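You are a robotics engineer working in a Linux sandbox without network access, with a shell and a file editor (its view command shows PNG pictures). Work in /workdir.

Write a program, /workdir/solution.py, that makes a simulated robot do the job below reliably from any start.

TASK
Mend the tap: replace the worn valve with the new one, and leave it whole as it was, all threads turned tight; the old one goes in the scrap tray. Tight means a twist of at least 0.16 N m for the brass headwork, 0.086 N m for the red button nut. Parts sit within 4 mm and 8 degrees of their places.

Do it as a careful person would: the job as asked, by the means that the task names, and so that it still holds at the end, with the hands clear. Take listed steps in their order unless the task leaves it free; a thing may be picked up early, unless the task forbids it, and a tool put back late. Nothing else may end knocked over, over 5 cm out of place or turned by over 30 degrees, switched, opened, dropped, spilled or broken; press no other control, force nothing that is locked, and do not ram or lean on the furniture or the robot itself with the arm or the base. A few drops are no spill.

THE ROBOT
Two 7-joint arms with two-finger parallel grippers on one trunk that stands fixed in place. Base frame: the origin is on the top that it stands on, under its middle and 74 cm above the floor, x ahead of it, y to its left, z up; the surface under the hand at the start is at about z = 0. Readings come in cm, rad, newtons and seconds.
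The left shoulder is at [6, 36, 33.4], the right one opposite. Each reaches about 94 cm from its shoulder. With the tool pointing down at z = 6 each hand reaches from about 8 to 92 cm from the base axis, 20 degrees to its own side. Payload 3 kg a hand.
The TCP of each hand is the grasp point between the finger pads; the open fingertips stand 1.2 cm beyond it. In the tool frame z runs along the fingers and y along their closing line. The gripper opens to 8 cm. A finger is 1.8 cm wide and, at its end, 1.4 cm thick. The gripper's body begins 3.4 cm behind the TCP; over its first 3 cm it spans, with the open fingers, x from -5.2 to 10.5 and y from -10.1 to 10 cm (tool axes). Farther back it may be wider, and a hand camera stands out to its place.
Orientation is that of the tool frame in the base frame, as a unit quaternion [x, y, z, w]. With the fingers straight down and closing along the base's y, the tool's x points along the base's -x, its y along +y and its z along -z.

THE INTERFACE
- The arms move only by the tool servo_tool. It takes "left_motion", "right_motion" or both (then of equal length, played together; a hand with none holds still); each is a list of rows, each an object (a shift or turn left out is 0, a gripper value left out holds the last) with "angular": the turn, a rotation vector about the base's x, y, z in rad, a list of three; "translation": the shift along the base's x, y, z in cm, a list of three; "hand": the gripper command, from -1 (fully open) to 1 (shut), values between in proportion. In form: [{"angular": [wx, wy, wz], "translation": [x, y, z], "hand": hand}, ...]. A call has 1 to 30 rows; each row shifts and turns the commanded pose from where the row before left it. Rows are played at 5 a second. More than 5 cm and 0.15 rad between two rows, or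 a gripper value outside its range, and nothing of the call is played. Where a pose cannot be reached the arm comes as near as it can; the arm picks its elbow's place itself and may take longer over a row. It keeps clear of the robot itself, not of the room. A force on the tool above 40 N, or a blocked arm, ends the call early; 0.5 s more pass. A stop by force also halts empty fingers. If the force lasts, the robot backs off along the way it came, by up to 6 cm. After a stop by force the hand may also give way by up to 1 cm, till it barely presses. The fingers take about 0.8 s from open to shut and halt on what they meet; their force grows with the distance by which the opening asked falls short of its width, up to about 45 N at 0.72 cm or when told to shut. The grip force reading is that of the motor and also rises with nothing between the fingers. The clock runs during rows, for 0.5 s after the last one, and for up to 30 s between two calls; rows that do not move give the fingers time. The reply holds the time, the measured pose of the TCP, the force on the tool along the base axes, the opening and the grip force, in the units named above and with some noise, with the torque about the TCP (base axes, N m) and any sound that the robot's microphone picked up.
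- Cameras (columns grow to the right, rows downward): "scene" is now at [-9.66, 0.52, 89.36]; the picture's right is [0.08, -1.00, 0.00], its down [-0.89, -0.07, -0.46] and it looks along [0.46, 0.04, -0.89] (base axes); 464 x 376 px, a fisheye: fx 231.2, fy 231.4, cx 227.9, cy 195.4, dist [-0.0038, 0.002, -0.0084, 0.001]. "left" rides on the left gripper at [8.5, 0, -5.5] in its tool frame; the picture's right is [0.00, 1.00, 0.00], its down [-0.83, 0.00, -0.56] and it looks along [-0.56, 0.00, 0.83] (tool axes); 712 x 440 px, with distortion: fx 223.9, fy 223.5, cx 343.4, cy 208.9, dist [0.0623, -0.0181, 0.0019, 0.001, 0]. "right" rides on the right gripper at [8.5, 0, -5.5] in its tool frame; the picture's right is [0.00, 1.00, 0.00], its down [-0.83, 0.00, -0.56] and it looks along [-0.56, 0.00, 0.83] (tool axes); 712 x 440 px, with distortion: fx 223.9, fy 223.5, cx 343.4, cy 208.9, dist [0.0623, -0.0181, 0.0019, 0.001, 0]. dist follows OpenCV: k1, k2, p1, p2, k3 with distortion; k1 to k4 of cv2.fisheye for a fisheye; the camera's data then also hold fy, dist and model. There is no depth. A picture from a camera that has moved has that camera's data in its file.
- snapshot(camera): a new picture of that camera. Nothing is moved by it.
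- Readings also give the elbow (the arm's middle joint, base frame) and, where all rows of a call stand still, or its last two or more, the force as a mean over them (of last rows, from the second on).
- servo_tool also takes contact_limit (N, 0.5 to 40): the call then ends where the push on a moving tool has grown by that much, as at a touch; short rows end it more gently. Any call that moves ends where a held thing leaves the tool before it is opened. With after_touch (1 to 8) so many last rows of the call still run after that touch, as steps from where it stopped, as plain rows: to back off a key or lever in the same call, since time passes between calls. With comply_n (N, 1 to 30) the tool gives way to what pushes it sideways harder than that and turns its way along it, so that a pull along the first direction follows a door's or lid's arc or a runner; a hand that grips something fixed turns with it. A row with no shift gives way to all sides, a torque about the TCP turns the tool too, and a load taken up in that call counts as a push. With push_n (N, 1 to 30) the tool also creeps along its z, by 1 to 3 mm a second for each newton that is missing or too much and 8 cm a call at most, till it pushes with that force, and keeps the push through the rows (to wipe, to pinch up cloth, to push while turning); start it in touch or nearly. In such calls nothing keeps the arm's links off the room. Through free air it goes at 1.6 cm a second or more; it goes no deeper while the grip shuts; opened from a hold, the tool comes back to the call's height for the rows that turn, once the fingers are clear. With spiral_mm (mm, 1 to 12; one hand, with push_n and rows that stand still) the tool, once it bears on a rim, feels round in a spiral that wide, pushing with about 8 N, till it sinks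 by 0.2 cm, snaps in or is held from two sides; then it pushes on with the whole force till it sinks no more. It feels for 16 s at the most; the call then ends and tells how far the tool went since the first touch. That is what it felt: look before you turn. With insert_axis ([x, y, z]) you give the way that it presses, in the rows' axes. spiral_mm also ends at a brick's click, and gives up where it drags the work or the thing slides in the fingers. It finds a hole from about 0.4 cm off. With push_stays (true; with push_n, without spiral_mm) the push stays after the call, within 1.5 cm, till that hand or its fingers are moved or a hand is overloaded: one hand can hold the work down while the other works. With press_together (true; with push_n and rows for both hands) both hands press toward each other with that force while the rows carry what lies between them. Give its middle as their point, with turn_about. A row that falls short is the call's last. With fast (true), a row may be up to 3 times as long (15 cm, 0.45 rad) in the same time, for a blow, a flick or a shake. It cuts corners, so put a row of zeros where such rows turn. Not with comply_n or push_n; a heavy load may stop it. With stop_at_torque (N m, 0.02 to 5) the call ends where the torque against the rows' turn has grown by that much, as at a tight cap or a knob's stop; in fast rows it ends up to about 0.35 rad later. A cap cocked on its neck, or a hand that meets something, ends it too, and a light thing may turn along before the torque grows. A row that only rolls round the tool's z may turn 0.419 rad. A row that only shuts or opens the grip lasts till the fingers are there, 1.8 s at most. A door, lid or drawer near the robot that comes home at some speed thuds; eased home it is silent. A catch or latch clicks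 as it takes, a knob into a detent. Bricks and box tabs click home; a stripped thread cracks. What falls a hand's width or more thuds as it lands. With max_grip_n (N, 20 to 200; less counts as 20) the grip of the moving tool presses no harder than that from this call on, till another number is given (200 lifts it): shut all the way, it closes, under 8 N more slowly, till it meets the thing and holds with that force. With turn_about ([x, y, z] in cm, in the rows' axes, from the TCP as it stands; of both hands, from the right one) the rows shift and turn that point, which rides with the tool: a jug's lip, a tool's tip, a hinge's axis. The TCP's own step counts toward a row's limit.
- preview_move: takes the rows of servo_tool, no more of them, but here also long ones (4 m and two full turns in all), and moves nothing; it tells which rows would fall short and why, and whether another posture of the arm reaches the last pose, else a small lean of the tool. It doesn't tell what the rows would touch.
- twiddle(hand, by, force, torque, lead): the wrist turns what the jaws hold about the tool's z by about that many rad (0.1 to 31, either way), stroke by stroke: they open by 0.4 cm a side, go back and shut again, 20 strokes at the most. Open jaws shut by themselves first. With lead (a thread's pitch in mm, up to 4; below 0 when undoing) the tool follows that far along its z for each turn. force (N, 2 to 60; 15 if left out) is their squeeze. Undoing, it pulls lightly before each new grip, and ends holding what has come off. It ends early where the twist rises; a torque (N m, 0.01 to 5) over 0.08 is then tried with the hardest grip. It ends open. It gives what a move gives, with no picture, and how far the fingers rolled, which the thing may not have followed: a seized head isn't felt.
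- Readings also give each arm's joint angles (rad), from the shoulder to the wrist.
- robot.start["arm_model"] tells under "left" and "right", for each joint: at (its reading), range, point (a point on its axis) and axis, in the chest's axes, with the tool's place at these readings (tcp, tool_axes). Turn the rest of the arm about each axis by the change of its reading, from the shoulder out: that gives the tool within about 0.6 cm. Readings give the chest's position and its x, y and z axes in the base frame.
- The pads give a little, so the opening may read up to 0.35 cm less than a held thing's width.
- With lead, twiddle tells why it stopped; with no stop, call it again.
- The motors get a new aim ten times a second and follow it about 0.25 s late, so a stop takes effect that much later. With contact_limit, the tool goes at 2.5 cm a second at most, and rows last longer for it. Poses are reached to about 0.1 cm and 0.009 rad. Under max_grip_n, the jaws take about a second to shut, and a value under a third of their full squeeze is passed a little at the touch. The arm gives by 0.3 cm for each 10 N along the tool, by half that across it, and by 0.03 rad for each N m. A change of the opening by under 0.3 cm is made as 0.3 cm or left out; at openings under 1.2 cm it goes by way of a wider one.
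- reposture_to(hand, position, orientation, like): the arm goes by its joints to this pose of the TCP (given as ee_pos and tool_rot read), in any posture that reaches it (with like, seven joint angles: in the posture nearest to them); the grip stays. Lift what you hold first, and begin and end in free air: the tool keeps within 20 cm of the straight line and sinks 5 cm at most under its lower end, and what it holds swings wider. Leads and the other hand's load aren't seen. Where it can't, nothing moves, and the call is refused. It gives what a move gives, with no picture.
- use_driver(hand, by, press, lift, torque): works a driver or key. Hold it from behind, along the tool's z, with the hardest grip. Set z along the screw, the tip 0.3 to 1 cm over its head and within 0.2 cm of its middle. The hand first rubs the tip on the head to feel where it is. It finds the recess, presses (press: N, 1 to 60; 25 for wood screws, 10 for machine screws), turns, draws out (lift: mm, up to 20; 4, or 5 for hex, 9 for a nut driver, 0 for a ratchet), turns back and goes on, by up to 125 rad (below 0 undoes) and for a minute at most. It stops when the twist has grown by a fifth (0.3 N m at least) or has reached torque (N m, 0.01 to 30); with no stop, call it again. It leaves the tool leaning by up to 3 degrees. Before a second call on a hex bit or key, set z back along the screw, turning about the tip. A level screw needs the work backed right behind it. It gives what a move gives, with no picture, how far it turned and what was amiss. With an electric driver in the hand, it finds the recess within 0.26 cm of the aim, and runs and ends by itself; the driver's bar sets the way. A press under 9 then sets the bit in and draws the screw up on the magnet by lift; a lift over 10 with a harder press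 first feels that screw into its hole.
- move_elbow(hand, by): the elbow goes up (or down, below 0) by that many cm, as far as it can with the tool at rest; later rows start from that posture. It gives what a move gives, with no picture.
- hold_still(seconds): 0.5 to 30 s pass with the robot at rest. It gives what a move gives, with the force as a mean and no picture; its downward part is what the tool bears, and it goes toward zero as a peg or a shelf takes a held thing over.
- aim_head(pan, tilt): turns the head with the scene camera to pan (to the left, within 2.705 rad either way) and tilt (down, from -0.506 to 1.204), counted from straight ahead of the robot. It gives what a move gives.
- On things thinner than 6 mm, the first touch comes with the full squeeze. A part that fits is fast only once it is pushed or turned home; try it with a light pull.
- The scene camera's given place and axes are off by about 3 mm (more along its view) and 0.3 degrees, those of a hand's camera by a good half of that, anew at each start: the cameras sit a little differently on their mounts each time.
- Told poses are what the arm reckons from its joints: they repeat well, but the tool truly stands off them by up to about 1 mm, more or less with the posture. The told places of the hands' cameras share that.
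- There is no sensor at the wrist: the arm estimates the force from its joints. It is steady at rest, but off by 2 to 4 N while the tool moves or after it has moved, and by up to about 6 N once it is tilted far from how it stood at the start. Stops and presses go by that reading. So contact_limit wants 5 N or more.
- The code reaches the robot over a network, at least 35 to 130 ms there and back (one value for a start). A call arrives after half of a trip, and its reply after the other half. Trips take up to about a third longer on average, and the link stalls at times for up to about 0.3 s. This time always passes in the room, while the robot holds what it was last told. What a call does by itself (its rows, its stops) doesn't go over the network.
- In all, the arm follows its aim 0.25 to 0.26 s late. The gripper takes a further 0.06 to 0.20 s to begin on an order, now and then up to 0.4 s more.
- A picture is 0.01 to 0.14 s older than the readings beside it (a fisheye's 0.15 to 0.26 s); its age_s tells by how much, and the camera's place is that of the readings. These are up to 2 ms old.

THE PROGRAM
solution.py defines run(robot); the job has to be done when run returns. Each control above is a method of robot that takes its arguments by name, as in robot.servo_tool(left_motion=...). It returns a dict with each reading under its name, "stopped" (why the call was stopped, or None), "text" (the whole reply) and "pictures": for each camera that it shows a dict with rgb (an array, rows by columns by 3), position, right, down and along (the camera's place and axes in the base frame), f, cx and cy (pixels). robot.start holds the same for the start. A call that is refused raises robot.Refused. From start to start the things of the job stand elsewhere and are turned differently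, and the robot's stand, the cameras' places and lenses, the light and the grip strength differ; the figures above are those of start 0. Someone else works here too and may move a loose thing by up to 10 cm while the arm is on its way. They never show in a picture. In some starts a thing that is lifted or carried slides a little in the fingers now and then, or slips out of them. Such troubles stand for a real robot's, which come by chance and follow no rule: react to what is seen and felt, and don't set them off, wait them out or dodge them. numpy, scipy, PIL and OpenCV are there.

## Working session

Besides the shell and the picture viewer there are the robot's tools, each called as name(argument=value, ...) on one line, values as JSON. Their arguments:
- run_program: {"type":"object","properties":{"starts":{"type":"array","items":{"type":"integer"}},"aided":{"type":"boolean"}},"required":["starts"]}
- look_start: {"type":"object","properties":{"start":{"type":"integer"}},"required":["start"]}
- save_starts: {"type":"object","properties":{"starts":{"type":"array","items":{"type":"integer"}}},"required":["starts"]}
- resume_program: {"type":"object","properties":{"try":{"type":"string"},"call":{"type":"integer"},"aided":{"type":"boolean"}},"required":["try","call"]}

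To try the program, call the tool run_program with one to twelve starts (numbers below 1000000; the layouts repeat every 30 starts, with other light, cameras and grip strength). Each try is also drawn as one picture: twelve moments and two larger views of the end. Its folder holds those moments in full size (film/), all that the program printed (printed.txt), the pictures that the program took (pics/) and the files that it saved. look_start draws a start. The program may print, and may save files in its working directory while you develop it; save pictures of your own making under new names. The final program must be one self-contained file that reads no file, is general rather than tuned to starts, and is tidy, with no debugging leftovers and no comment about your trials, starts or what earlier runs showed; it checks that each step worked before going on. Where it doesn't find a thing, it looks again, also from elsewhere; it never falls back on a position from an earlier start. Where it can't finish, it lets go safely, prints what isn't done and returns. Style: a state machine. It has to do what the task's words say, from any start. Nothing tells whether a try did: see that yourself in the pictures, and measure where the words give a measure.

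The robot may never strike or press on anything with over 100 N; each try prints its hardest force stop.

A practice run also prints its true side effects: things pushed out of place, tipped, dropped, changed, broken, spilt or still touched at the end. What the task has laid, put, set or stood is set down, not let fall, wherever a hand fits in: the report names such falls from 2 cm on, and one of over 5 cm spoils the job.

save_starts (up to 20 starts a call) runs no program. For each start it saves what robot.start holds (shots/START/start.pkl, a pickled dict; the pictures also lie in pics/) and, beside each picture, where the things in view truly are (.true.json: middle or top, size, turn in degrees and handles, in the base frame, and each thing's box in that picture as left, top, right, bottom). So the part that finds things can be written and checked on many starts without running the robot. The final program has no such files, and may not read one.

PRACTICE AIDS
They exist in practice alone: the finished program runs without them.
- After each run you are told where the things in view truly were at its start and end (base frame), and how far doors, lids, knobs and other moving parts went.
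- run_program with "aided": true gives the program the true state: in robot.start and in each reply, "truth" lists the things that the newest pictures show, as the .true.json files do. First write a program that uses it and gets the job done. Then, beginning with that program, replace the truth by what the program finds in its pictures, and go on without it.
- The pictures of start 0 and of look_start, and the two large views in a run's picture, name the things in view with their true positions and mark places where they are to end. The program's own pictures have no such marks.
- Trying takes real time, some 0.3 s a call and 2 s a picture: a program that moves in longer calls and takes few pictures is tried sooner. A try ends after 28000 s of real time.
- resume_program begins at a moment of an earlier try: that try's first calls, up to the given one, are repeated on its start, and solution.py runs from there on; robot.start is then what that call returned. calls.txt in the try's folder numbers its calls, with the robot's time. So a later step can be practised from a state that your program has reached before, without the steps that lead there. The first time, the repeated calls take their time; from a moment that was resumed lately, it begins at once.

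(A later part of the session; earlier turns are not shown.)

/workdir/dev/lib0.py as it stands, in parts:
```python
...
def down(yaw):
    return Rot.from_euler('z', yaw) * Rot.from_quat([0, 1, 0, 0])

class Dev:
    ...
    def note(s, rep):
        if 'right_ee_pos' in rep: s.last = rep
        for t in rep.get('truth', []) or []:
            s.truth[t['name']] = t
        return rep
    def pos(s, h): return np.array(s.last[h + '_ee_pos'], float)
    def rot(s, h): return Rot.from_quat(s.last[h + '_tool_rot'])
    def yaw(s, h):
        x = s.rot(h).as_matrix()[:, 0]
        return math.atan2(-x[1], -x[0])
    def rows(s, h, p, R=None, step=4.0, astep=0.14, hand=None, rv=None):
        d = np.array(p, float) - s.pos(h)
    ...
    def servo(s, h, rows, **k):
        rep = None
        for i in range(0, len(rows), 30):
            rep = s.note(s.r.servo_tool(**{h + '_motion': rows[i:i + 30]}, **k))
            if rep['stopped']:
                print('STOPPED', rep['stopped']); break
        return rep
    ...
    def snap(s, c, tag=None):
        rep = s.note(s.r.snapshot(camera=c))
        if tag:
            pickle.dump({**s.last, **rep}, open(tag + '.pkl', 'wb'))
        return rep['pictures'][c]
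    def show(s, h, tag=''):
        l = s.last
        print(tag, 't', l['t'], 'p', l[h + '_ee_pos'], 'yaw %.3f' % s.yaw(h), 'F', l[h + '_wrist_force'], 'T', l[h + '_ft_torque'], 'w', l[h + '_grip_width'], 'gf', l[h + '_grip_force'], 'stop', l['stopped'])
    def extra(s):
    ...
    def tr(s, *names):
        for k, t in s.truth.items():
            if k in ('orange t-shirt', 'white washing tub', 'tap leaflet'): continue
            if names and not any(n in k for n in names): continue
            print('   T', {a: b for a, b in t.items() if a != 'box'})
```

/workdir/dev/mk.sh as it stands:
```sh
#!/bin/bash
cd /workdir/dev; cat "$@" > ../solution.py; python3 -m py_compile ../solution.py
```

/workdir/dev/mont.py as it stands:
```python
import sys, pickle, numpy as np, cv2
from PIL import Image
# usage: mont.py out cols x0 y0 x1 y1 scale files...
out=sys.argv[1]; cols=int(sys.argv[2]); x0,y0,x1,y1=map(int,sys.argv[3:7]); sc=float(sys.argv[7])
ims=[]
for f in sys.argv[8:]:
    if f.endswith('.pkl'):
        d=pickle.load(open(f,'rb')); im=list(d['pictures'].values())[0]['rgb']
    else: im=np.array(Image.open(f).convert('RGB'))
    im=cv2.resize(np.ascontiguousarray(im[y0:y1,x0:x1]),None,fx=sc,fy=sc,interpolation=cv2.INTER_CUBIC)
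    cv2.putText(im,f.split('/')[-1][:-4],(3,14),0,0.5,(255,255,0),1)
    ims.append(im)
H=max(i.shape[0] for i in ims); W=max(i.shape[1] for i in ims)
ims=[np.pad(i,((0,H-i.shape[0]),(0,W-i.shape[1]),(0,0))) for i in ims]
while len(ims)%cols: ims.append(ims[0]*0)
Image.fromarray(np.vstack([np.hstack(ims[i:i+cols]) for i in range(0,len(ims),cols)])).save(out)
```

View /workdir/runs/007_start0/film.png

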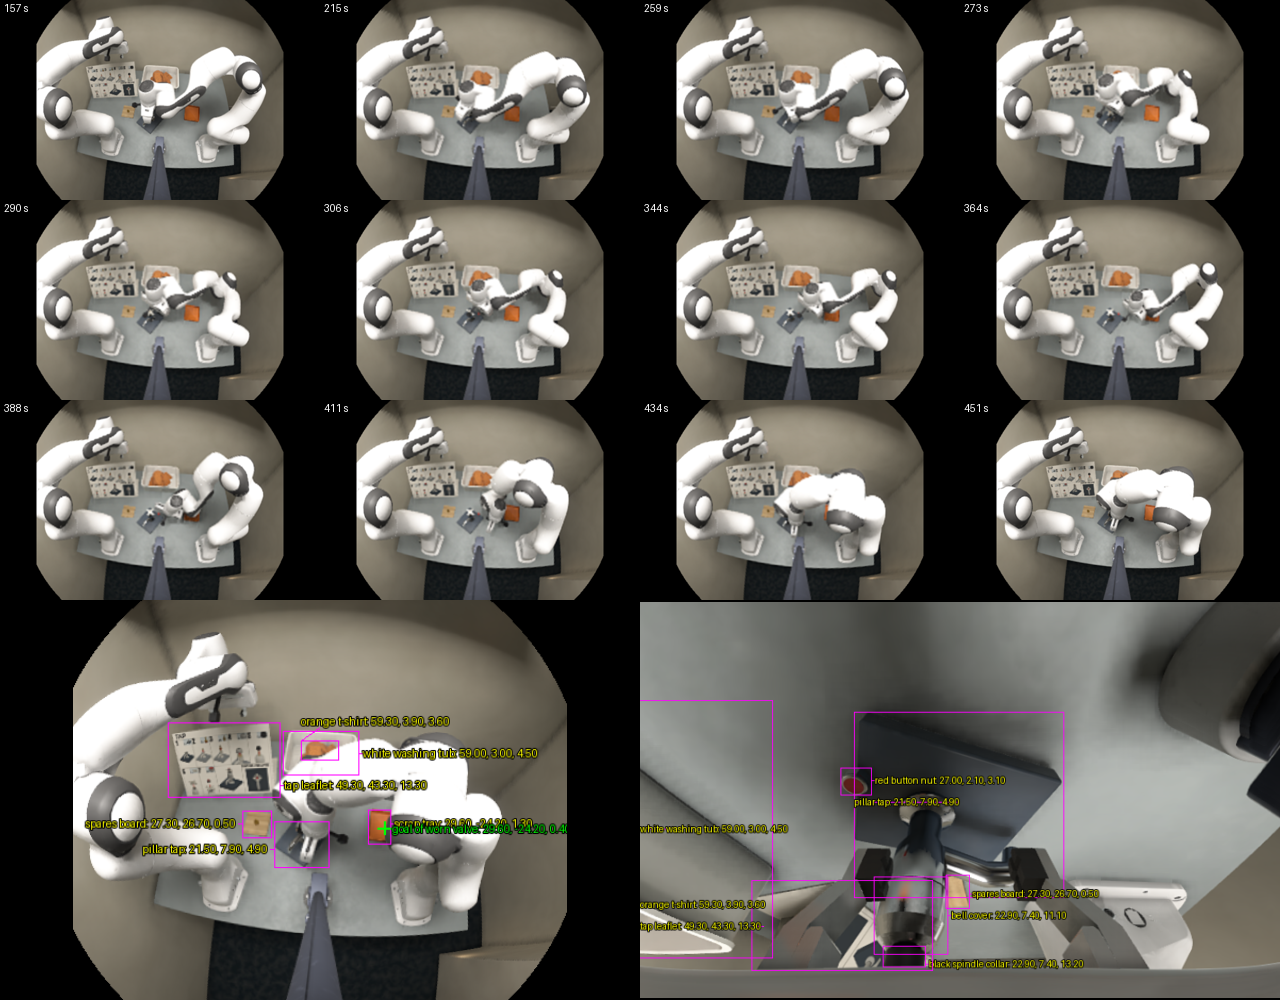

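```bash
cd /workdir/dev && python3 - <<'EOF'
s=open('lib0.py').read()
s=s.replace('''        return math.atan2(-x[1], -x[0])
''','''        y = math.atan2(-x[1], -x[0])
        p = s.pos(h); sg = 1 if h == 'left' else -1
        ref = math.atan2(p[1] - 36 * sg, p[0] - 6) + sg * s.last[h + '_joint angles'][6]
        return ref + (y - ref + math.pi) % (2 * math.pi) - math.pi
    def to(s, h, p, y=None, step=4.0, hand=None, **k):
        y0 = s.yaw(h)
        if y is None: y = y0
        fix = (down(y0) * s.rot(h).inv()).as_rotvec()
        rows = s.rows(h, p, rv=np.array([0, 0, y - y0]), step=step, hand=hand)
        rows[0]['angular'] = (Rot.from_rotvec(rows[0]['angular']) * Rot.from_rotvec(fix)).as_rotvec().tolist()
        return s.servo(h, rows, **k)
''')
s=s.replace("print('STOPPED', rep['stopped'])","print('STOPPED', rep['stopped'][:70])")
s=s.replace("'stop', l['stopped'])","'stop', (l['stopped'] or '')[:30])")
s=s.replace("print('   T', {a: b for a, b in t.items() if a != 'box'})","print('   T', k, t.get('centre'), t.get('size'), t.get('yaw'), t.get('tilt'), t.get('foot_top_z'))")
open('lib0.py','w').write(s)
EOF
cat > e5.py <<'EOF'
def run(robot):
    d = Dev(robot)
    h = 'right'
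    def sh(tag):
        l = d.last
        print(tag, l['t'], l[h+'_ee_pos'], l[h+'_tool_rot'], 'yaw %.4f' % d.yaw(h), l[h+'_wrist_force'], l[h+'_ft_torque'], l[h+'_joint angles'])
    d.to(h, [25, 5, 25], 1.2); sh('go')
    for i in range(3):
        d.servo(h, [dict(translation=[0, 0, 0])]); sh('zero')
    for i in range(8):
        d.servo(h, [dict(translation=[0.02, 0, 0])]); sh('x+.02')
    for i in range(4):
        d.servo(h, [dict(translation=[-0.04, 0, 0])]); sh('x-.04')
    for i in range(4):
        d.servo(h, [dict(translation=[0, 0, -1])]); sh('z-1')
    for i in range(4):
        d.servo(h, [dict(translation=[0, 0, 1])]); sh('z+1')
    for i in range(4):
        d.servo(h, [dict(angular=[0, 0, 0.41])] * 2); sh('r+')
    for i in range(4):
        d.servo(h, [dict(angular=[0, 0, -0.41])] * 2); sh('r-')
    for i in range(4):
        d.servo(h, [dict(angular=[0, 0, 0.41 * (-1)**i], translation=[0, 0, 0.01 * (-1)**i])] * 8); sh('rz')
    d.note(robot.hold_still(seconds=2)); sh('hold')
    p = d.snap(h); print(p['position'], p['right'], p['along'])
EOF
./mk.sh lib0.py e5.py
```

```text
(no output)
```

run_program(starts=[0,3])

```text
start 0: the program ran to its end; ended at 39 s after 38 calls; force stops 0; side effects: none; picture: runs/008_start0/film.png
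truly, at the start (base frame, cm): pillar tap middle [21.2, 8.4, 4.8], turned -124.0 degrees; new valve middle [27.3, 26.7, 2.6], turned -92.0 degrees; bell cover middle [22.5, 7.6, 11.0], turned -124.0 degrees; cross handle middle [22.5, 7.6, 14.4], turned -124.0 degrees; scrap top [29.6, -24.2, 0.4], turned -96.0 degrees; tap leaflet middle [49.3, 43.3, 13.3], turned -84.0 degrees; orange t-shirt middle [59.3, 3.9, 3.6], its own corners (two of the hem, then the upper outer ends) [[51.4, 3.5, 0.5], [58.6, 4.3, 0.5], [64.2, -5.9, 0.5], [53.8, 11.6, 0.5]], the middle of its top edge [67.7, 1.6, 0.9], 21% lying open; white washing tub middle [59.0, 3.0, 4.5], turned -90.0 degrees; spares board middle [27.3, 26.7, 0.5], turned -92.0 degrees
truly, at the end (base frame, cm): pillar tap middle [21.2, 8.4, 4.8], turned -124.0 degrees; new valve middle [27.3, 26.7, 2.6], turned -92.0 degrees; bell cover middle [22.5, 7.6, 11.0], turned -124.0 degrees; black spindle collar middle [22.5, 7.6, 13.1], turned -124.0 degrees; cross handle middle [22.5, 7.6, 14.4], turned -124.0 degrees; red button nut middle [22.5, 7.6, 15.6], turned -124.0 degrees; scrap top [29.6, -24.2, 0.4], turned -96.0 degrees; spares board middle [27.3, 26.7, 0.5], turned -92.0 degrees; tap leaflet middle [49.3, 43.3, 13.3], turned -84.0 degrees; scrap tray middle [29.6, -24.2, 1.3], turned -96.0 degrees; orange t-shirt middle [59.3, 3.9, 3.6], its own corners (two of the hem, then the upper outer ends) [[51.4, 3.5, 0.5], [58.6, 4.3, 0.5], [64.2, -5.9, 0.5], [53.8, 11.6, 0.5]], the middle of its top edge [67.7, 1.6, 0.9], 21% lying open; white washing tub middle [59.0, 3.0, 4.5], turned -90.0 degrees
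0.07, 0.16, -0.1] [0.728, -0.147, 0.412, 2.515, 0.087, 0.763, -0.126]
z+1 19.1 [24.98, 5.02, 23.99] [-0.564, 0.826, 0.001, 0.0] yaw 1.1982 [0.5, -0.3, 0.1] [0.01, -0.09, 0.0] [0.73, -0.168, 0.408, 2.506, 0.096, 0.791, -0.133]
z+1 19.9 [24.96, 5.01, 24.99] [-0.563, 0.826, 0.001, 0.0] yaw 1.1965 [1.6, -0.7, -1.3] [0.18, 0.12, -0.08] [0.731, -0.187, 0.407, 2.496, 0.103, 0.82, -0.138]
r+ 20.8 [24.99, 5.06, 24.98] [0.848, -0.53, -0.002, 0.001] yaw 2.0244 [1.2, 0.6, 1.0] [-0.16, 0.16, -0.06] [0.805, -0.178, 0.332, 2.492, 0.082, 0.822, -0.949]
r+ 21.8 [24.94, 5.08, 24.98] [0.989, -0.148, 0.0, 0.002] yaw 2.8445 [1.3, 0.4, 0.3] [-0.01, 0.11, -0.09] [0.874, -0.175, 0.264, 2.492, 0.061, 0.822, -1.752]
r+ 22.7 [24.94, 5.09, 24.98] [0.966, 0.259, 0.0, 0.001] yaw 3.6655 [1.7, 0.4, 0.0] [0.11, 0.17, -0.07] [0.941, -0.173, 0.197, 2.494, 0.044, 0.819, -2.559]
r+ 23.7 [24.96, 5.08, 24.97] [0.781, 0.625, 0.002, 0.0] yaw 4.4914 [1.2, 0.1, -0.6] [-0.01, 0.14, -0.09] [1.007, -0.173, 0.131, 2.496, 0.03, 0.813, -3.374]
r- 24.6 [24.97, 5.08, 24.95] [0.968, 0.252, 0.001, 0.002] yaw 3.6510 [1.7, 0.8, 1.1] [-0.08, 0.35, 0.01] [0.93, -0.173, 0.209, 2.492, 0.045, 0.819, -2.548]
r- 25.5 [24.97, 5.08, 24.95] [0.988, -0.152, 0.0, 0.002] yaw 2.8363 [1.5, 0.4, 0.6] [0.06, 0.04, 0.14] [0.855, -0.175, 0.283, 2.491, 0.065, 0.824, -1.747]
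r- 26.5 [25.02, 5.04, 25.01] [0.844, -0.537, -0.001, 0.001] yaw 2.0083 [1.2, 0.7, -0.1] [-0.08, 0.17, 0.09] [0.777, -0.18, 0.358, 2.491, 0.089, 0.826, -0.941]
r- 27.5 [24.96, 5.05, 24.96] [-0.563, 0.827, 0.0, 0.002] yaw 1.1954 [-0.1, 1.7, -1.0] [-0.22, -0.06, 0.07] [0.698, -0.188, 0.44, 2.496, 0.108, 0.817, -0.138]
rz 29.7 [25.0, 5.08, 25.07] [0.782, 0.624, 0.0, -0.001] yaw 4.4886 [0.7, -0.2, 0.4] [0.06, 0.16, -0.01] [0.988, -0.173, 0.15, 2.494, 0.037, 0.819, -3.379]
rz 31.8 [25.03, 5.04, 25.01] [-0.561, 0.828, 0.001, 0.0] yaw 1.1910 [0.7, -0.7, -0.1] [-0.01, -0.01, 0.02] [0.74, -0.187, 0.394, 2.496, 0.099, 0.819, -0.131]
rz 34.0 [24.97, 5.07, 25.05] [0.782, 0.623, 0.0, 0.001] yaw 4.4870 [1.3, 0.5, -0.9] [-0.01, -0.02, 0.02] [1.018, -0.173, 0.122, 2.494, 0.026, 0.819, -3.368]
rz 36.1 [24.98, 5.06, 25.0] [-0.561, 0.828, -0.002, 0.0] yaw 1.1910 [0.5, -0.5, -0.7] [0.19, 0.01, -0.17] [0.705, -0.187, 0.435, 2.492, 0.103, 0.822, -0.129]
hold 38.6 [24.98, 5.06, 25.0] [-0.564, 0.826, -0.002, 0.0] yaw 1.1982 [0.4, -0.7, -1.1] [0.27, -0.04, -0.08] [0.707, -0.187, 0.433, 2.492, 0.103, 0.822, -0.138]
[21.94 -2.9  30.46] [-0.9319  0.3627 -0.0028] [ 0.2052  0.5207 -0.8287]

start 3: the program ran to its end; ended at 42 s after 38 calls; force stops 0; side effects: none; picture: runs/008_start3/film.png
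truly, at the start (base frame, cm): pillar tap middle [25.1, 14.5, 4.8], turned -17.0 degrees; new valve middle [27.7, 30.8, 1.7], turned 120.0 degrees; bell cover middle [25.5, 15.9, 11.0], turned -17.0 degrees; black spindle collar middle [25.5, 15.9, 13.1], turned -17.0 degrees; cross handle middle [25.5, 15.9, 14.4], turned -17.0 degrees; red button nut middle [25.5, 15.9, 15.6], turned -17.0 degrees; scrap top [34.6, -17.1, 0.4], turned -98.0 degrees; tap leaflet middle [53.5, 50.9, 13.3], turned -90.0 degrees; orange t-shirt middle [64.3, 13.9, 3.6], its own corners (two of the hem, then the upper outer ends) [[56.4, 13.5, 0.5], [63.6, 14.3, 0.5], [69.2, 4.1, 0.5], [58.8, 21.6, 0.5]], the middle of its top edge [72.7, 11.6, 0.9], 21% lying open; spares board middle [32.0, 37.0, 0.5], turned -90.0 degrees; white washing tub middle [64.0, 13.0, 4.5], turned -90.0 degrees
truly, at the end (base frame, cm): pillar tap middle [25.1, 14.5, 4.8], turned -17.0 degrees; new valve middle [27.7, 30.8, 1.7], turned 120.0 degrees; bell cover middle [25.5, 15.9, 11.0], turned -17.0 degrees; black spindle collar middle [25.5, 15.9, 13.1], turned -17.0 degrees; cross handle middle [25.5, 15.9, 14.4], turned -17.0 degrees; red button nut middle [25.5, 15.9, 15.6], turned -17.0 degrees; scrap top [34.6, -17.1, 0.4], turned -98.0 degrees; scrap tray middle [34.6, -17.1, 1.3], turned -98.0 degrees; tap leaflet middle [53.5, 50.9, 13.3], turned -90.0 degrees; spares board middle [32.0, 37.0, 0.5], turned -90.0 degrees
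, -0.145, 0.367, 2.515, 0.077, 0.764, -0.124]
z+1 21.0 [25.03, 4.93, 24.0] [-0.566, 0.825, 0.0, -0.001] yaw 1.2026 [-1.7, 0.0, -2.2] [-0.03, -0.37, -0.2] [0.771, -0.166, 0.365, 2.506, 0.084, 0.794, -0.129]
z+1 21.8 [25.01, 5.03, 25.03] [-0.566, 0.825, 0.0, -0.001] yaw 1.2026 [-1.8, -0.4, -0.4] [-0.09, -0.38, -0.05] [0.773, -0.182, 0.363, 2.492, 0.089, 0.822, -0.133]
r+ 22.9 [25.03, 4.94, 24.98] [0.848, -0.531, -0.001, 0.001] yaw 2.0227 [-0.9, 0.7, 0.2] [-0.1, -0.32, 0.04] [0.843, -0.178, 0.293, 2.494, 0.073, 0.822, -0.942]
r+ 23.9 [25.01, 5.02, 25.0] [0.989, -0.147, -0.001, 0.001] yaw 2.8465 [0.1, 0.7, -1.7] [-0.17, 0.0, -0.09] [0.909, -0.175, 0.227, 2.492, 0.054, 0.824, -1.751]
r+ 25.0 [25.03, 5.02, 25.01] [0.965, 0.261, -0.001, 0.001] yaw 3.6699 [-1.5, 0.2, -1.1] [0.0, -0.28, 0.02] [0.974, -0.173, 0.162, 2.492, 0.037, 0.82, -2.56]
r+ 26.0 [25.0, 5.01, 24.99] [0.782, 0.623, 0.0, 0.0] yaw 4.4870 [0.4, 1.2, -2.0] [-0.24, -0.02, -0.04] [1.037, -0.173, 0.099, 2.496, 0.024, 0.817, -3.368]
r- 27.1 [25.01, 4.99, 24.97] [0.967, 0.255, -0.001, 0.001] yaw 3.6573 [-0.6, -2.4, 0.7] [0.12, -0.18, -0.01] [0.96, -0.173, 0.178, 2.494, 0.04, 0.82, -2.55]
r- 28.1 [25.04, 5.01, 24.96] [0.988, -0.154, 0.0, 0.002] yaw 2.8323 [-0.7, 2.4, -1.4] [-0.38, -0.13, 0.05] [0.883, -0.175, 0.253, 2.492, 0.059, 0.824, -1.742]
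r- 29.2 [25.0, 4.93, 24.98] [0.845, -0.535, 0.001, 0.001] yaw 2.0127 [0.9, -0.3, -0.9] [0.13, -0.1, 0.04] [0.806, -0.182, 0.33, 2.496, 0.077, 0.82, -0.934]
r- 30.3 [25.04, 4.98, 24.98] [-0.562, 0.827, -0.002, 0.0] yaw 1.1938 [-1.0, -1.2, 0.2] [0.2, -0.16, -0.03] [0.792, -0.18, 0.344, 2.492, 0.079, 0.824, -0.115]
rz 32.5 [25.05, 4.98, 25.06] [0.781, 0.625, 0.0, -0.002] yaw 4.4914 [-0.4, -0.7, -0.6] [0.06, -0.05, -0.02] [1.056, -0.173, 0.079, 2.494, 0.024, 0.819, -3.374]
rz 34.8 [25.04, 5.0, 24.99] [-0.563, 0.827, 0.0, -0.001] yaw 1.1954 [-1.0, -0.1, -1.3] [0.07, -0.28, -0.09] [0.742, -0.185, 0.394, 2.492, 0.098, 0.824, -0.133]
rz 37.0 [25.06, 4.98, 25.11] [0.783, 0.622, 0.001, -0.001] yaw 4.4842 [0.7, -0.6, -0.3] [0.01, -0.07, -0.01] [1.014, -0.175, 0.12, 2.494, 0.028, 0.82, -3.37]
rz 39.2 [25.03, 4.96, 24.95] [-0.562, 0.827, -0.002, 0.0] yaw 1.1938 [-0.3, 0.6, 0.0] [0.02, -0.03, -0.05] [0.773, -0.182, 0.363, 2.494, 0.082, 0.822, -0.119]
hold 41.9 [25.05, 5.0, 24.95] [-0.566, 0.825, -0.002, 0.0] yaw 1.2026 [-0.9, 1.2, 0.0] [-0.03, -0.06, -0.12] [0.775, -0.182, 0.361, 2.492, 0.082, 0.822, -0.127]
[21.87 -2.89 30.46] [-0.9327  0.3605 -0.0045] [ 0.2057  0.522  -0.8278]
```

```bash
cd /workdir; cat runs/008_start0/printed.txt
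```

```text
go 2.8 [24.98, 5.07, 24.92] [-0.564, 0.826, 0.001, -0.001] yaw 1.1982 [1.3, 0.4, 0.4] [0.01, 0.07, 0.1] [0.733, -0.183, 0.403, 2.492, 0.099, 0.82, -0.136]
zero 3.5 [25.02, 5.05, 24.95] [-0.564, 0.826, 0.001, 0.0] yaw 1.1982 [1.3, 0.4, 0.6] [0.0, 0.06, 0.11] [0.733, -0.183, 0.403, 2.494, 0.101, 0.819, -0.136]
zero 4.2 [25.02, 5.06, 24.95] [-0.564, 0.826, 0.001, 0.0] yaw 1.1982 [1.3, 0.4, 0.5] [0.01, 0.06, 0.11] [0.733, -0.183, 0.403, 2.494, 0.101, 0.82, -0.136]
zero 5.0 [25.02, 5.06, 24.95] [-0.564, 0.826, 0.001, 0.0] yaw 1.1982 [1.2, 0.4, 0.5] [0.01, 0.06, 0.1] [0.733, -0.183, 0.403, 2.494, 0.101, 0.82, -0.136]
x+.02 5.7 [25.02, 5.06, 24.95] [-0.564, 0.826, 0.001, 0.0] yaw 1.1982 [1.3, 0.5, 0.5] [0.0, 0.06, 0.11] [0.733, -0.183, 0.403, 2.494, 0.101, 0.82, -0.136]
x+.02 6.5 [25.02, 5.06, 24.95] [-0.564, 0.826, 0.001, 0.0] yaw 1.1982 [1.3, 0.4, 0.6] [0.01, 0.06, 0.1] [0.733, -0.183, 0.403, 2.494, 0.101, 0.82, -0.136]
x+.02 7.2 [25.02, 5.06, 24.95] [-0.564, 0.826, 0.001, 0.0] yaw 1.1982 [1.2, 0.4, 0.6] [0.01, 0.06, 0.11] [0.733, -0.183, 0.403, 2.494, 0.101, 0.82, -0.136]
x+.02 8.0 [25.02, 5.06, 24.95] [-0.564, 0.826, 0.001, 0.0] yaw 1.1982 [1.3, 0.4, 0.6] [0.0, 0.06, 0.11] [0.733, -0.183, 0.403, 2.494, 0.101, 0.82, -0.136]
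x+.02 8.7 [25.12, 5.08, 24.96] [-0.564, 0.826, 0.001, 0.0] yaw 1.1982 [0.2, 0.8, 0.2] [-0.11, -0.16, -0.01] [0.731, -0.182, 0.403, 2.492, 0.099, 0.82, -0.138]
x+.02 9.5 [25.11, 5.07, 24.96] [-0.564, 0.826, 0.001, 0.0] yaw 1.1982 [0.2, 0.8, 0.3] [-0.11, -0.17, -0.01] [0.731, -0.182, 0.403, 2.492, 0.099, 0.819, -0.138]
x+.02 10.2 [25.11, 5.08, 24.96] [-0.564, 0.826, 0.001, 0.0] yaw 1.1982 [0.2, 0.8, 0.2] [-0.11, -0.17, -0.01] [0.731, -0.182, 0.403, 2.492, 0.099, 0.819, -0.138]
x+.02 10.9 [25.11, 5.07, 24.96] [-0.564, 0.826, 0.001, 0.0] yaw 1.1982 [0.2, 0.8, 0.3] [-0.11, -0.17, -0.01] [0.731, -0.182, 0.403, 2.492, 0.099, 0.819, -0.138]
x-.04 11.7 [25.11, 5.08, 24.96] [-0.564, 0.826, 0.001, 0.0] yaw 1.1982 [0.2, 0.8, 0.2] [-0.11, -0.17, -0.01] [0.731, -0.182, 0.403, 2.492, 0.099, 0.819, -0.138]
x-.04 12.4 [25.11, 5.07, 24.96] [-0.564, 0.826, 0.001, 0.0] yaw 1.1982 [0.2, 0.8, 0.3] [-0.12, -0.17, -0.01] [0.731, -0.182, 0.403, 2.492, 0.099, 0.819, -0.138]
x-.04 13.2 [25.0, 5.06, 24.98] [-0.564, 0.826, 0.001, 0.0] yaw 1.1982 [0.0, 1.5, -0.3] [-0.14, -0.05, -0.02] [0.733, -0.183, 0.403, 2.494, 0.101, 0.819, -0.136]
x-.04 13.9 [25.0, 5.07, 24.98] [-0.564, 0.826, 0.001, 0.0] yaw 1.1982 [-0.1, 1.5, -0.4] [-0.13, -0.05, -0.02] [0.733, -0.183, 0.403, 2.494, 0.101, 0.819, -0.136]
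z-1 14.7 [24.92, 4.98, 24.0] [-0.564, 0.826, 0.001, 0.0] yaw 1.1982 [0.3, 0.4, 0.2] [0.07, 0.03, 0.24] [0.731, -0.169, 0.407, 2.506, 0.096, 0.792, -0.131]
z-1 15.4 [24.99, 5.11, 23.04] [-0.564, 0.826, 0.001, 0.0] yaw 1.1982 [0.8, -0.4, 0.8] [0.15, 0.14, -0.17] [0.73, -0.145, 0.41, 2.512, 0.087, 0.764, -0.124]
z-1 16.2 [24.98, 5.02, 21.95] [-0.564, 0.826, 0.001, 0.0] yaw 1.1982 [0.9, -0.1, -0.2] [0.09, 0.07, -0.05] [0.726, -0.124, 0.414, 2.524, 0.077, 0.733, -0.119]
z-1 16.9 [25.0, 5.03, 21.0] [-0.564, 0.826, 0.001, -0.001] yaw 1.1982 [0.6, 0.1, 0.4] [-0.04, 0.12, -0.04] [0.724, -0.101, 0.417, 2.531, 0.066, 0.705, -0.11]
z+1 17.6 [24.98, 5.01, 21.97] [-0.564, 0.826, 0.001, 0.0] yaw 1.1982 [-0.6, 1.0, -0.5] [-0.1, -0.11, -0.13] [0.726, -0.124, 0.414, 2.524, 0.079, 0.733, -0.119]
z+1 18.4 [24.99, 5.03, 23.01] [-0.564, 0.826, 0.001, 0.0] yaw 1.1982 [1.0, 1.0, -0.7] [-0.07, 0.16, -0.1] [0.728, -0.147, 0.412, 2.515, 0.087, 0.763, -0.126]
z+1 19.1 [24.98, 5.02, 23.99] [-0.564, 0.826, 0.001, 0.0] yaw 1.1982 [0.5, -0.3, 0.1] [0.01, -0.09, 0.0] [0.73, -0.168, 0.408, 2.506, 0.096, 0.791, -0.133]
z+1 19.9 [24.96, 5.01, 24.99] [-0.563, 0.826, 0.001, 0.0] yaw 1.1965 [1.6, -0.7, -1.3] [0.18, 0.12, -0.08] [0.731, -0.187, 0.407, 2.496, 0.103, 0.82, -0.138]
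r+ 20.8 [24.99, 5.06, 24.98] [0.848, -0.53, -0.002, 0.001] yaw 2.0244 [1.2, 0.6, 1.0] [-0.16, 0.16, -0.06] [0.805, -0.178, 0.332, 2.492, 0.082, 0.822, -0.949]
r+ 21.8 [24.94, 5.08, 24.98] [0.989, -0.148, 0.0, 0.002] yaw 2.8445 [1.3, 0.4, 0.3] [-0.01, 0.11, -0.09] [0.874, -0.175, 0.264, 2.492, 0.061, 0.822, -1.752]
r+ 22.7 [24.94, 5.09, 24.98] [0.966, 0.259, 0.0, 0.001] yaw 3.6655 [1.7, 0.4, 0.0] [0.11, 0.17, -0.07] [0.941, -0.173, 0.197, 2.494, 0.044, 0.819, -2.559]
r+ 23.7 [24.96, 5.08, 24.97] [0.781, 0.625, 0.002, 0.0] yaw 4.4914 [1.2, 0.1, -0.6] [-0.01, 0.14, -0.09] [1.007, -0.173, 0.131, 2.496, 0.03, 0.813, -3.374]
r- 24.6 [24.97, 5.08, 24.95] [0.968, 0.252, 0.001, 0.002] yaw 3.6510 [1.7, 0.8, 1.1] [-0.08, 0.35, 0.01] [0.93, -0.173, 0.209, 2.492, 0.045, 0.819, -2.548]
r- 25.5 [24.97, 5.08, 24.95] [0.988, -0.152, 0.0, 0.002] yaw 2.8363 [1.5, 0.4, 0.6] [0.06, 0.04, 0.14] [0.855, -0.175, 0.283, 2.491, 0.065, 0.824, -1.747]
r- 26.5 [25.02, 5.04, 25.01] [0.844, -0.537, -0.001, 0.001] yaw 2.0083 [1.2, 0.7, -0.1] [-0.08, 0.17, 0.09] [0.777, -0.18, 0.358, 2.491, 0.089, 0.826, -0.941]
r- 27.5 [24.96, 5.05, 24.96] [-0.563, 0.827, 0.0, 0.002] yaw 1.1954 [-0.1, 1.7, -1.0] [-0.22, -0.06, 0.07] [0.698, -0.188, 0.44, 2.496, 0.108, 0.817, -0.138]
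rz 29.7 [25.0, 5.08, 25.07] [0.782, 0.624, 0.0, -0.001] yaw 4.4886 [0.7, -0.2, 0.4] [0.06, 0.16, -0.01] [0.988, -0.173, 0.15, 2.494, 0.037, 0.819, -3.379]
rz 31.8 [25.03, 5.04, 25.01] [-0.561, 0.828, 0.001, 0.0] yaw 1.1910 [0.7, -0.7, -0.1] [-0.01, -0.01, 0.02] [0.74, -0.187, 0.394, 2.496, 0.099, 0.819, -0.131]
rz 34.0 [24.97, 5.07, 25.05] [0.782, 0.623, 0.0, 0.001] yaw 4.4870 [1.3, 0.5, -0.9] [-0.01, -0.02, 0.02] [1.018, -0.173, 0.122, 2.494, 0.026, 0.819, -3.368]
rz 36.1 [24.98, 5.06, 25.0] [-0.561, 0.828, -0.002, 0.0] yaw 1.1910 [0.5, -0.5, -0.7] [0.19, 0.01, -0.17] [0.705, -0.187, 0.435, 2.492, 0.103, 0.822, -0.129]
hold 38.6 [24.98, 5.06, 25.0] [-0.564, 0.826, -0.002, 0.0] yaw 1.1982 [0.4, -0.7, -1.1] [0.27, -0.04, -0.08] [0.707, -0.187, 0.433, 2.492, 0.103, 0.822, -0.138]
[21.94 -2.9  30.46] [-0.9319  0.3627 -0.0028] [ 0.2052  0.5207 -0.8287]
```

```bash
cd /workdir/dev && cat > lib1.py <<'EOF'
import numpy as np, cv2, json, pickle, math
from scipy.spatial.transform import Rotation as Rot
LOG = open('log.txt', 'w')
def log(*a):
    print(*a, file=LOG); LOG.flush()

def down(yaw):
    return Rot.from_euler('z', yaw) * Rot.from_quat([0, 1, 0, 0])

class Dev:
    def __init__(s, robot, h='right'):
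        s.r = robot; s.truth = {}; s.h = h
        s.note(robot.start)
        if 'right_ee_pos' not in robot.start: s.note(robot.hold_still(seconds=0.5))
        s.sync()
    def sync(s):
        s.p = s.pos(); s.y = s.yaw()
    def note(s, rep):
        if 'right_ee_pos' in rep: s.last = rep
        for t in rep.get('truth', []) or []:
            s.truth[t['name']] = t
        return rep
    def pos(s): return np.array(s.last[s.h + '_ee_pos'], float)
    def rot(s): return Rot.from_quat(s.last[s.h + '_tool_rot'])
    def bearing(s, p=None):
        p = s.pos() if p is None else p
        return math.atan2(p[1] - (36 if s.h == 'left' else -36), p[0] - 6)
    def yaw(s):
        x = s.rot().as_matrix()[:, 0]
        y = math.atan2(-x[1], -x[0])
        sg = 1 if s.h == 'left' else -1
        ref = s.bearing() + sg * s.last[s.h + '_joint angles'][6]
        return ref + (y - ref + math.pi) % (2 * math.pi) - math.pi
    def servo(s, rows, **k):
        rep = None
        for i in range(0, len(rows), 30):
            rep = s.note(s.r.servo_tool(**{s.h + '_motion': rows[i:i + 30]}, **k))
            if rep['stopped']:
                log('STOPPED', rep['stopped'][:90]); break
        return rep
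    def to(s, p=None, y=None, step=4.0, astep=None, hand=None, **k):
        p = s.p.copy() if p is None else np.array(p, float)
        y = s.y if y is None else y
        d = p - s.p; dy = y - s.y
        if astep is None: astep = 0.4 if np.linalg.norm(d[:2]) < 1e-6 and abs(d[2]) < 0.3 else 0.14
        n = max(1, int(math.ceil(max(np.linalg.norm(d) / step, abs(dy) / astep))))
        rows = [dict(translation=(d / n).tolist(), angular=[0, 0, dy / n]) for _ in range(n)]
        if hand is not None:
            for r in rows: r['hand'] = float(1 - hand / 4)
        rep = s.servo(rows, **k)
        if rep['stopped']:
            if np.linalg.norm(d) > 1e-6:
                u = d / np.linalg.norm(d); f = np.clip((s.pos() - s.p) @ u / np.linalg.norm(d), 0, 1)
                s.p = s.p + f * d
            if abs(dy) > 1e-6: s.y = s.yaw()
        else:
            s.p = p; s.y = y
        return rep
    def z(s, z, **k): return s.to([s.p[0], s.p[1], z], **k)
    def grip(s, w, **k):
        return s.servo([dict(hand=float(1 - w / 4.0))], **k)
    def twiddle(s, **k):
        rep = s.note(s.r.twiddle(hand=s.h, **k)); s.p[2] = s.pos()[2]; s.y = s.yaw()
        s.show('twiddle'); s.extra(); return rep
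    def snap(s, tag=None, c=None):
        c = c or s.h
        rep = s.note(s.r.snapshot(camera=c))
        if tag:
            pickle.dump({**s.last, **rep}, open(tag + '.pkl', 'wb'))
        return rep['pictures'][c]
    def show(s, tag=''):
        l = s.last; h = s.h
        log(tag, 't', l['t'], 'p', l[h + '_ee_pos'], 'yaw %.3f' % s.yaw(), 'F', l[h + '_wrist_force'], 'T', l[h + '_ft_torque'], 'w', l[h + '_grip_width'], 'gf', l[h + '_grip_force'])
    def extra(s):
        log('   |', ' | '.join(ln for ln in s.last['text'].split('\n') if not ln.startswith(('left', 'right', 'chest', 'head ', 't:'))))
    def tr(s, *names):
        for k, t in s.truth.items():
            if k in ('orange t-shirt', 'white washing tub', 'tap leaflet'): continue
            if names and not any(n in k for n in names): continue
            log('   T', k, t.get('centre'), t.get('size'), t.get('yaw'), t.get('tilt'), t.get('foot_top_z'))
EOF
cat > e6.py <<'EOF'
def run(robot):
    d = Dev(robot)
    c = np.array(d.truth['cross handle']['centre'][:2])
    def park(xy, zt, w, tag):
        d.z(20); d.to([*xy, 20]); d.z(zt + 0.6)
        d.z(zt - 0.4, step=0.1, contact_limit=6); d.show('down')
        d.grip(w); d.z(zt + 2); d.snap(tag + 'p'); d.z(20)
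    def pick(z, y, w, tag):
        d.to(y=y, hand=w)
        d.to([*c, 20]); d.z(z + 2); d.snap(tag + '0')
        d.z(z, step=1)
        d.grip(0, max_grip_n=25); d.show('grip'); d.snap(tag + '1')
        d.z(z + 1, step=0.25); d.show('lift')
        d.z(19, step=1); d.show('lift'); d.snap(tag + '2')
    d.to([*c, 22], 1.2, hand=3)
    b = d.bearing(); lo, hi = b - 1.85, b + 3.35
    d.to(y=lo); d.z(16.4)
    for i in range(9):
        d.grip(0, max_grip_n=25); d.show('grip')
        z0 = d.p[2]
        d.to([*c, z0 + 0.1 * 5.2 / 6.283], hi); d.show('turned')
        z1 = d.p[2]
        d.z(z1 + 0.3, step=0.1, contact_limit=5); d.show('pull')
        if i in (0, 5, 6, 7): d.snap(); d.tr('nut', 'pillar')
        if not d.last['stopped'] and d.pos()[2] > z1 + 0.22: break
        d.z(z1, hand=3); d.to(y=lo)
    d.z(20); d.to(y=1.2)
    park([36, -8], 1.3, 3.5, 'n'); d.tr('nut')
    pick(14.9, np.radians(-124 + 225), 5, 'h'); d.tr('handle')
    park([28, -9], 1.25, 5, 'h'); d.tr('handle')
    pick(13.9, np.radians(-124 + 180), 3.5, 'c'); d.tr('collar')
    park([20, -9], 1.4, 3.5, 'c'); d.tr('collar')
    pick(10.9, np.radians(-124 + 180), 6, 'b'); d.tr('bell')
    park([37, 1], 1.4, 6, 'b'); d.tr('bell')
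    d.to([*c, 20], 1.2); d.z(15); d.snap('w0')
    d.z(13.5); d.snap('w1')
    d.z(20)
    d.to([c[0], c[1] - 5, 20], 1.57); d.z(10); d.snap('w2')
    d.z(20); d.tr()
EOF
./mk.sh lib1.py e6.py
```

```text
(no output)
```

run_program(starts=[0], aided=true)

```text
start 0: the program ran to its end; ended at 178 s after 126 calls; force stops 2, the hardest at 80 N; side effects: none; picture: runs/009_start0/film.png
truly, at the start (base frame, cm): pillar tap middle [21.2, 8.4, 4.8], turned -124.0 degrees; new valve middle [27.3, 26.7, 2.6], turned -92.0 degrees; bell cover middle [22.5, 7.6, 11.0], turned -124.0 degrees; cross handle middle [22.5, 7.6, 14.4], turned -124.0 degrees; scrap top [29.6, -24.2, 0.4], turned -96.0 degrees; tap leaflet middle [49.3, 43.3, 13.3], turned -84.0 degrees; orange t-shirt middle [59.3, 3.9, 3.6], its own corners (two of the hem, then the upper outer ends) [[51.4, 3.5, 0.5], [58.6, 4.3, 0.5], [64.2, -5.9, 0.5], [53.8, 11.6, 0.5]], the middle of its top edge [67.7, 1.6, 0.9], 21% lying open; white washing tub middle [59.0, 3.0, 4.5], turned -90.0 degrees; spares board middle [27.3, 26.7, 0.5], turned -92.0 degrees
truly, at the end (base frame, cm): pillar tap middle [21.2, 8.4, 4.8], turned -124.0 degrees; new valve middle [27.3, 26.7, 2.6], turned -92.0 degrees; bell cover middle [36.9, 1.0, 1.5], turned -124.0 degrees; black spindle collar middle [20.0, -9.0, 0.6], turned -124.0 degrees; cross handle middle [28.0, -9.0, 0.7], turned -124.0 degrees; brass headwork middle [22.5, 7.6, 12.3], turned -124.0 degrees; red button nut middle [27.9, -9.0, 1.9], turned 31.0 degrees; scrap top [29.6, -24.2, 0.4], turned -96.0 degrees; spares board middle [27.3, 26.7, 0.5], turned -92.0 degrees; tap leaflet middle [49.3, 43.3, 13.3],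 turned -84.0 degrees; scrap tray middle [29.6, -24.2, 1.3], turned -96.0 degrees; orange t-shirt middle [59.3, 3.9, 3.6], its own corners (two of the hem, then the upper outer ends) [[51.4, 3.5, 0.5], [58.6, 4.3, 0.5], [64.2, -5.9, 0.5], [53.8, 11.6, 0.5]], the middle of its top edge [67.7, 1.6, 0.9], 21% lying open; white washing tub middle [59.0, 3.0, 4.5], turned -90.0 degrees
```

```bash
cd /workdir; cat runs/009_start0/log.txt; python3 dev/mont.py /tmp/m.png 5 260 170 430 370 2.2 runs/009_start0/{h1,h2,hp,np,c0,c2,cp,b0,b2,bp,w0,w1,w2}.pkl
```

```text
grip t 8.1 p [22.47, 7.64, 16.41] yaw -0.643 F [1.5, 0.5, -0.7] T [-0.03, 0.03, -0.07] w 1.8 gf 22.2
turned t 11.4 p [22.5, 7.67, 16.45] yaw 4.559 F [0.4, 0.0, -1.4] T [0.0, 0.04, -0.25] w 1.78 gf 21.3
STOPPED stopped in row 3 (right hand): the force on the tool changed by as much as was asked; the 
pull t 12.5 p [22.5, 7.67, 16.45] yaw 4.557 F [0.1, -0.9, -0.1] T [-0.01, 0.04, -0.25] w 1.78 gf 21.4
   T pillar tap [21.2, 8.4, 4.8] [14.0, 16.0, 9.5] -124.0 0 [0.0, 9.5]
   T red button nut [22.5, 7.6, 15.7] [1.9, 1.9, 1.2] 172.0 0 [15.1, 16.3]
grip t 18.0 p [22.47, 7.63, 16.48] yaw -0.643 F [1.5, 0.3, -0.2] T [-0.08, 0.02, -0.12] w 1.83 gf 21.8
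turned t 21.1 p [22.51, 7.61, 16.56] yaw 4.559 F [1.4, 0.4, 1.2] T [-0.07, 0.12, -0.17] w 1.81 gf 21.3
STOPPED stopped in row 3 (right hand): the force on the tool changed by as much as was asked; the 
pull t 22.3 p [22.5, 7.61, 16.56] yaw 4.555 F [1.7, 0.5, 1.0] T [-0.06, 0.12, -0.15] w 1.81 gf 21.2
grip t 27.8 p [22.49, 7.6, 16.6] yaw -0.643 F [0.8, 0.4, -0.2] T [-0.04, 0.21, -0.04] w 1.84 gf 22.2
turned t 30.9 p [22.53, 7.63, 16.67] yaw 4.555 F [-0.1, 0.7, 0.2] T [0.03, 0.07, -0.02] w 1.84 gf 22.1
STOPPED stopped in row 3 (right hand): the force on the tool changed by as much as was asked; the 
pull t 32.1 p [22.52, 7.63, 16.67] yaw 4.557 F [0.1, 0.7, -0.6] T [0.02, 0.1, -0.02] w 1.84 gf 22.4
grip t 37.8 p [22.52, 7.62, 16.67] yaw -0.643 F [0.8, -1.1, 0.2] T [0.21, 0.16, -0.12] w 1.81 gf 22.0
turned t 40.9 p [22.52, 7.6, 16.72] yaw 4.559 F [2.2, 1.4, -4.0] T [-0.1, 0.05, -0.05] w 1.81 gf 21.7
STOPPED stopped in row 4 (right hand): the force on the tool changed by as much as was asked; the 
pull t 42.3 p [22.52, 7.61, 16.72] yaw 4.555 F [1.6, 0.5, -1.1] T [-0.09, 0.03, -0.04] w 1.81 gf 22.5
grip t 48.0 p [22.53, 7.59, 16.75] yaw -0.645 F [0.8, 0.7, 0.1] T [-0.09, 0.15, 0.11] w 1.78 gf 22.3
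turned t 51.1 p [22.51, 7.59, 16.84] yaw 4.562 F [1.3, -0.2, 0.1] T [0.02, 0.33, -0.17] w 1.78 gf 21.5
STOPPED stopped in row 3 (right hand): the force on the tool changed by as much as was asked; the 
pull t 52.3 p [22.51, 7.59, 16.84] yaw 4.559 F [1.3, -1.3, -0.2] T [-0.02, 0.38, -0.17] w 1.78 gf 21.7
grip t 57.8 p [22.49, 7.61, 16.8] yaw -0.641 F [2.1, 0.6, 0.9] T [0.08, 0.24, 0.06] w 1.81 gf 21.9
turned t 61.7 p [22.51, 7.61, 16.88] yaw 4.557 F [1.8, 2.3, -4.7] T [-0.12, 0.24, 0.03] w 1.81 gf 21.0
STOPPED stopped in row 4 (right hand): the force on the tool changed by as much as was asked; the 
pull t 63.0 p [22.51, 7.62, 16.93] yaw 4.557 F [0.9, -0.2, -0.4] T [-0.15, 0.25, -0.03] w 1.81 gf 21.6
   T pillar tap [21.2, 8.4, 4.8] [14.0, 16.0, 9.5] -124.0 0 [0.0, 9.5]
   T red button nut [22.5, 7.6, 16.0] [1.9, 1.9, 1.2] -144.0 0 [15.4, 16.6]
grip t 69.5 p [22.49, 7.6, 16.75] yaw -0.641 F [0.9, -0.3, 0.4] T [0.02, 0.22, 0.02] w 1.83 gf 21.6
turned t 73.4 p [22.53, 7.61, 16.81] yaw 4.554 F [1.5, 0.8, -4.6] T [0.25, 0.21, -0.13] w 1.83 gf 22.2
STOPPED stopped in row 4 (right hand): the force on the tool changed by as much as was asked; the 
pull t 74.7 p [22.52, 7.61, 16.84] yaw 4.554 F [0.9, -1.1, -0.6] T [0.14, 0.21, -0.05] w 1.83 gf 21.6
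   T pillar tap [21.2, 8.4, 4.8] [14.0, 16.0, 9.5] -124.0 0 [0.0, 9.5]
   T red button nut [22.5, 7.6, 16.1] [1.9, 1.9, 1.2] 154.0 0 [15.5, 16.7]
grip t 81.0 p [22.52, 7.61, 16.72] yaw -0.645 F [-0.7, -0.4, 0.2] T [-0.05, 0.12, -0.02] w 1.81 gf 21.8
turned t 84.1 p [22.5, 7.66, 16.88] yaw 4.561 F [2.0, -0.6, -0.4] T [-0.1, 0.12, 0.0] w 1.8 gf 21.0
pull t 85.5 p [22.49, 7.63, 17.2] yaw 4.557 F [1.8, -1.3, -1.0] T [0.39, 0.03, 0.11] w 1.8 gf 21.8
   T pillar tap [21.2, 8.4, 4.8] [14.0, 16.0, 9.5] -124.0 0 [0.0, 9.5]
   T red button nut [22.4, 7.6, 16.5] [1.9, 1.9, 1.2] 92.0 0 [15.9, 17.1]
grip t 91.3 p [22.49, 7.62, 16.89] yaw -0.647 F [0.5, 0.3, -0.5] T [-0.02, 0.0, -0.16] w 1.78 gf 22.5
turned t 94.4 p [22.5, 7.65, 16.98] yaw 4.562 F [-0.3, 0.6, -1.2] T [0.0, -0.05, 0.03] w 1.78 gf 22.8
pull t 95.8 p [22.48, 7.63, 17.31] yaw 4.559 F [-0.2, 1.0, -0.6] T [-0.23, 0.04, 0.08] w 1.78 gf 22.7
STOPPED stopped in row 9 (right hand): the force on the tool changed by as much as was asked; the 
down t 109.0 p [36.0, -7.93, 1.22] yaw 1.198 F [0.8, 0.3, -0.2] T [-0.01, 0.01, 0.11] w 2.98 gf 0.1
   T red button nut [22.4, 7.6, 16.1] [1.9, 1.9, 1.2] 30.0 0 [15.5, 16.7]
grip t 118.6 p [22.5, 7.61, 14.85] yaw 1.763 F [0.3, 0.8, 0.8] T [-0.13, 0.04, 0.12] w 2.92 gf 25.8
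lift t 120.0 p [22.47, 7.62, 15.83] yaw 1.763 F [0.4, 1.7, -0.9] T [-0.1, 0.08, -0.01] w 2.91 gf 26.3
lift t 121.3 p [22.47, 7.7, 18.98] yaw 1.763 F [0.9, 0.2, 0.7] T [0.08, 0.01, -0.08] w 2.91 gf 26.4
   T cross handle [22.4, 7.7, 18.5] [5.8, 5.8, 1.3] -124.0 0 [17.9, 19.2]
STOPPED stopped in row 9 (right hand): the force on the tool changed by as much as was asked; the 
down t 127.7 p [28.01, -9.0, 1.24] yaw 1.763 F [1.0, 0.1, 1.0] T [0.06, 0.24, 0.21] w 2.91 gf 25.9
   T cross handle [28.0, -9.0, 0.7] [5.8, 5.8, 1.3] -124.0 0 [0.0, 1.3]
grip t 137.3 p [22.48, 7.64, 13.94] yaw 0.978 F [-0.4, 0.6, 0.2] T [-0.03, -0.13, 0.04] w 2.02 gf 21.5
lift t 138.7 p [22.49, 7.61, 14.85] yaw 0.978 F [1.0, 0.5, -0.1] T [-0.09, 0.07, -0.06] w 2.02 gf 21.9
lift t 140.3 p [22.53, 7.68, 18.99] yaw 0.978 F [0.7, -0.3, 0.5] T [0.09, 0.22, -0.04] w 2.02 gf 21.6
   T black spindle collar [22.4, 7.7, 18.2] [2.0, 2.1, 1.2] -124.0 0 [17.6, 18.8]
STOPPED stopped in row 8 (right hand): the force on the tool changed by as much as was asked; the 
down t 147.1 p [19.98, -8.99, 1.42] yaw 0.977 F [0.9, 0.0, 1.2] T [0.13, 0.04, 0.13] w 2.02 gf 21.4
   T black spindle collar [20.0, -9.0, 0.6] [2.0, 2.1, 1.2] -124.0 0 [0.0, 1.2]
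STOPPED stopped in row 2 (right hand): the force on the tool passed its limit at 51 N (the reading
grip t 158.0 p [22.53, 7.54, 12.15] yaw 0.977 F [0.1, 0.5, 0.0] T [0.0, -0.02, -0.06] w 4.0 gf 22.0
lift t 159.0 p [22.55, 7.57, 12.15] yaw 0.977 F [-1.3, -2.4, 7.3] T [0.05, -0.14, -0.08] w 4.0 gf 22.0
lift t 161.1 p [22.5, 7.57, 19.03] yaw 0.977 F [-0.1, -0.3, -0.5] T [-0.05, 0.03, -0.08] w 4.0 gf 21.7
   T bell cover [22.5, 7.6, 17.9] [4.0, 4.2, 3.0] -124.0 0 [16.4, 19.4]
STOPPED stopped in row 8 (right hand): the force on the tool changed by as much as was asked; the 
down t 167.2 p [36.97, 1.07, 1.88] yaw 0.977 F [0.2, 1.8, 0.8] T [-0.05, 0.02, -0.05] w 4.06 gf 24.2
   T bell cover [36.9, 1.0, 1.5] [4.0, 4.2, 3.0] -124.0 0 [0.0, 3.0]
STOPPED stopped in row 3 (right hand): the force on the tool passed its limit at 80 N (the reading
   T pillar tap [21.2, 8.4, 4.8] [14.0, 16.0, 9.5] -124.0 0 [0.0, 9.5]
   T new valve [27.3, 26.7, 2.6] [2.1, 2.1, 3.3] -92.0 0 [0.9, 4.2]
   T bell cover [36.9, 1.0, 1.5] [4.0, 4.2, 3.0] -124.0 0 [0.0, 3.0]
   T cross handle [28.0, -9.0, 0.7] [5.8, 5.8, 1.3] -124.0 0 [0.0, 1.3]
   T scrap None [11.4, 12.4] -96.0 None None
   T spares board [27.3, 26.7, 0.5] [10.0, 10.0, 0.9] -92.0 0 [0.0, 0.9]
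   T scrap tray [29.6, -24.2, 1.3] [12.0, 13.0, 2.5] -96.0 0 [0.0, 2.5]
   T black spindle collar [20.0, -9.0, 0.6] [2.0, 2.1, 1.2] -124.0 0 [0.0, 1.2]
   T red button nut [27.9, -9.0, 1.9] [1.9, 1.9, 1.2] 31.0 0 [1.3, 2.5]
   T brass headwork [22.5, 7.6, 12.3] [2.6, 3.0, 6.7] -124.0 0 [8.9, 15.6]
```

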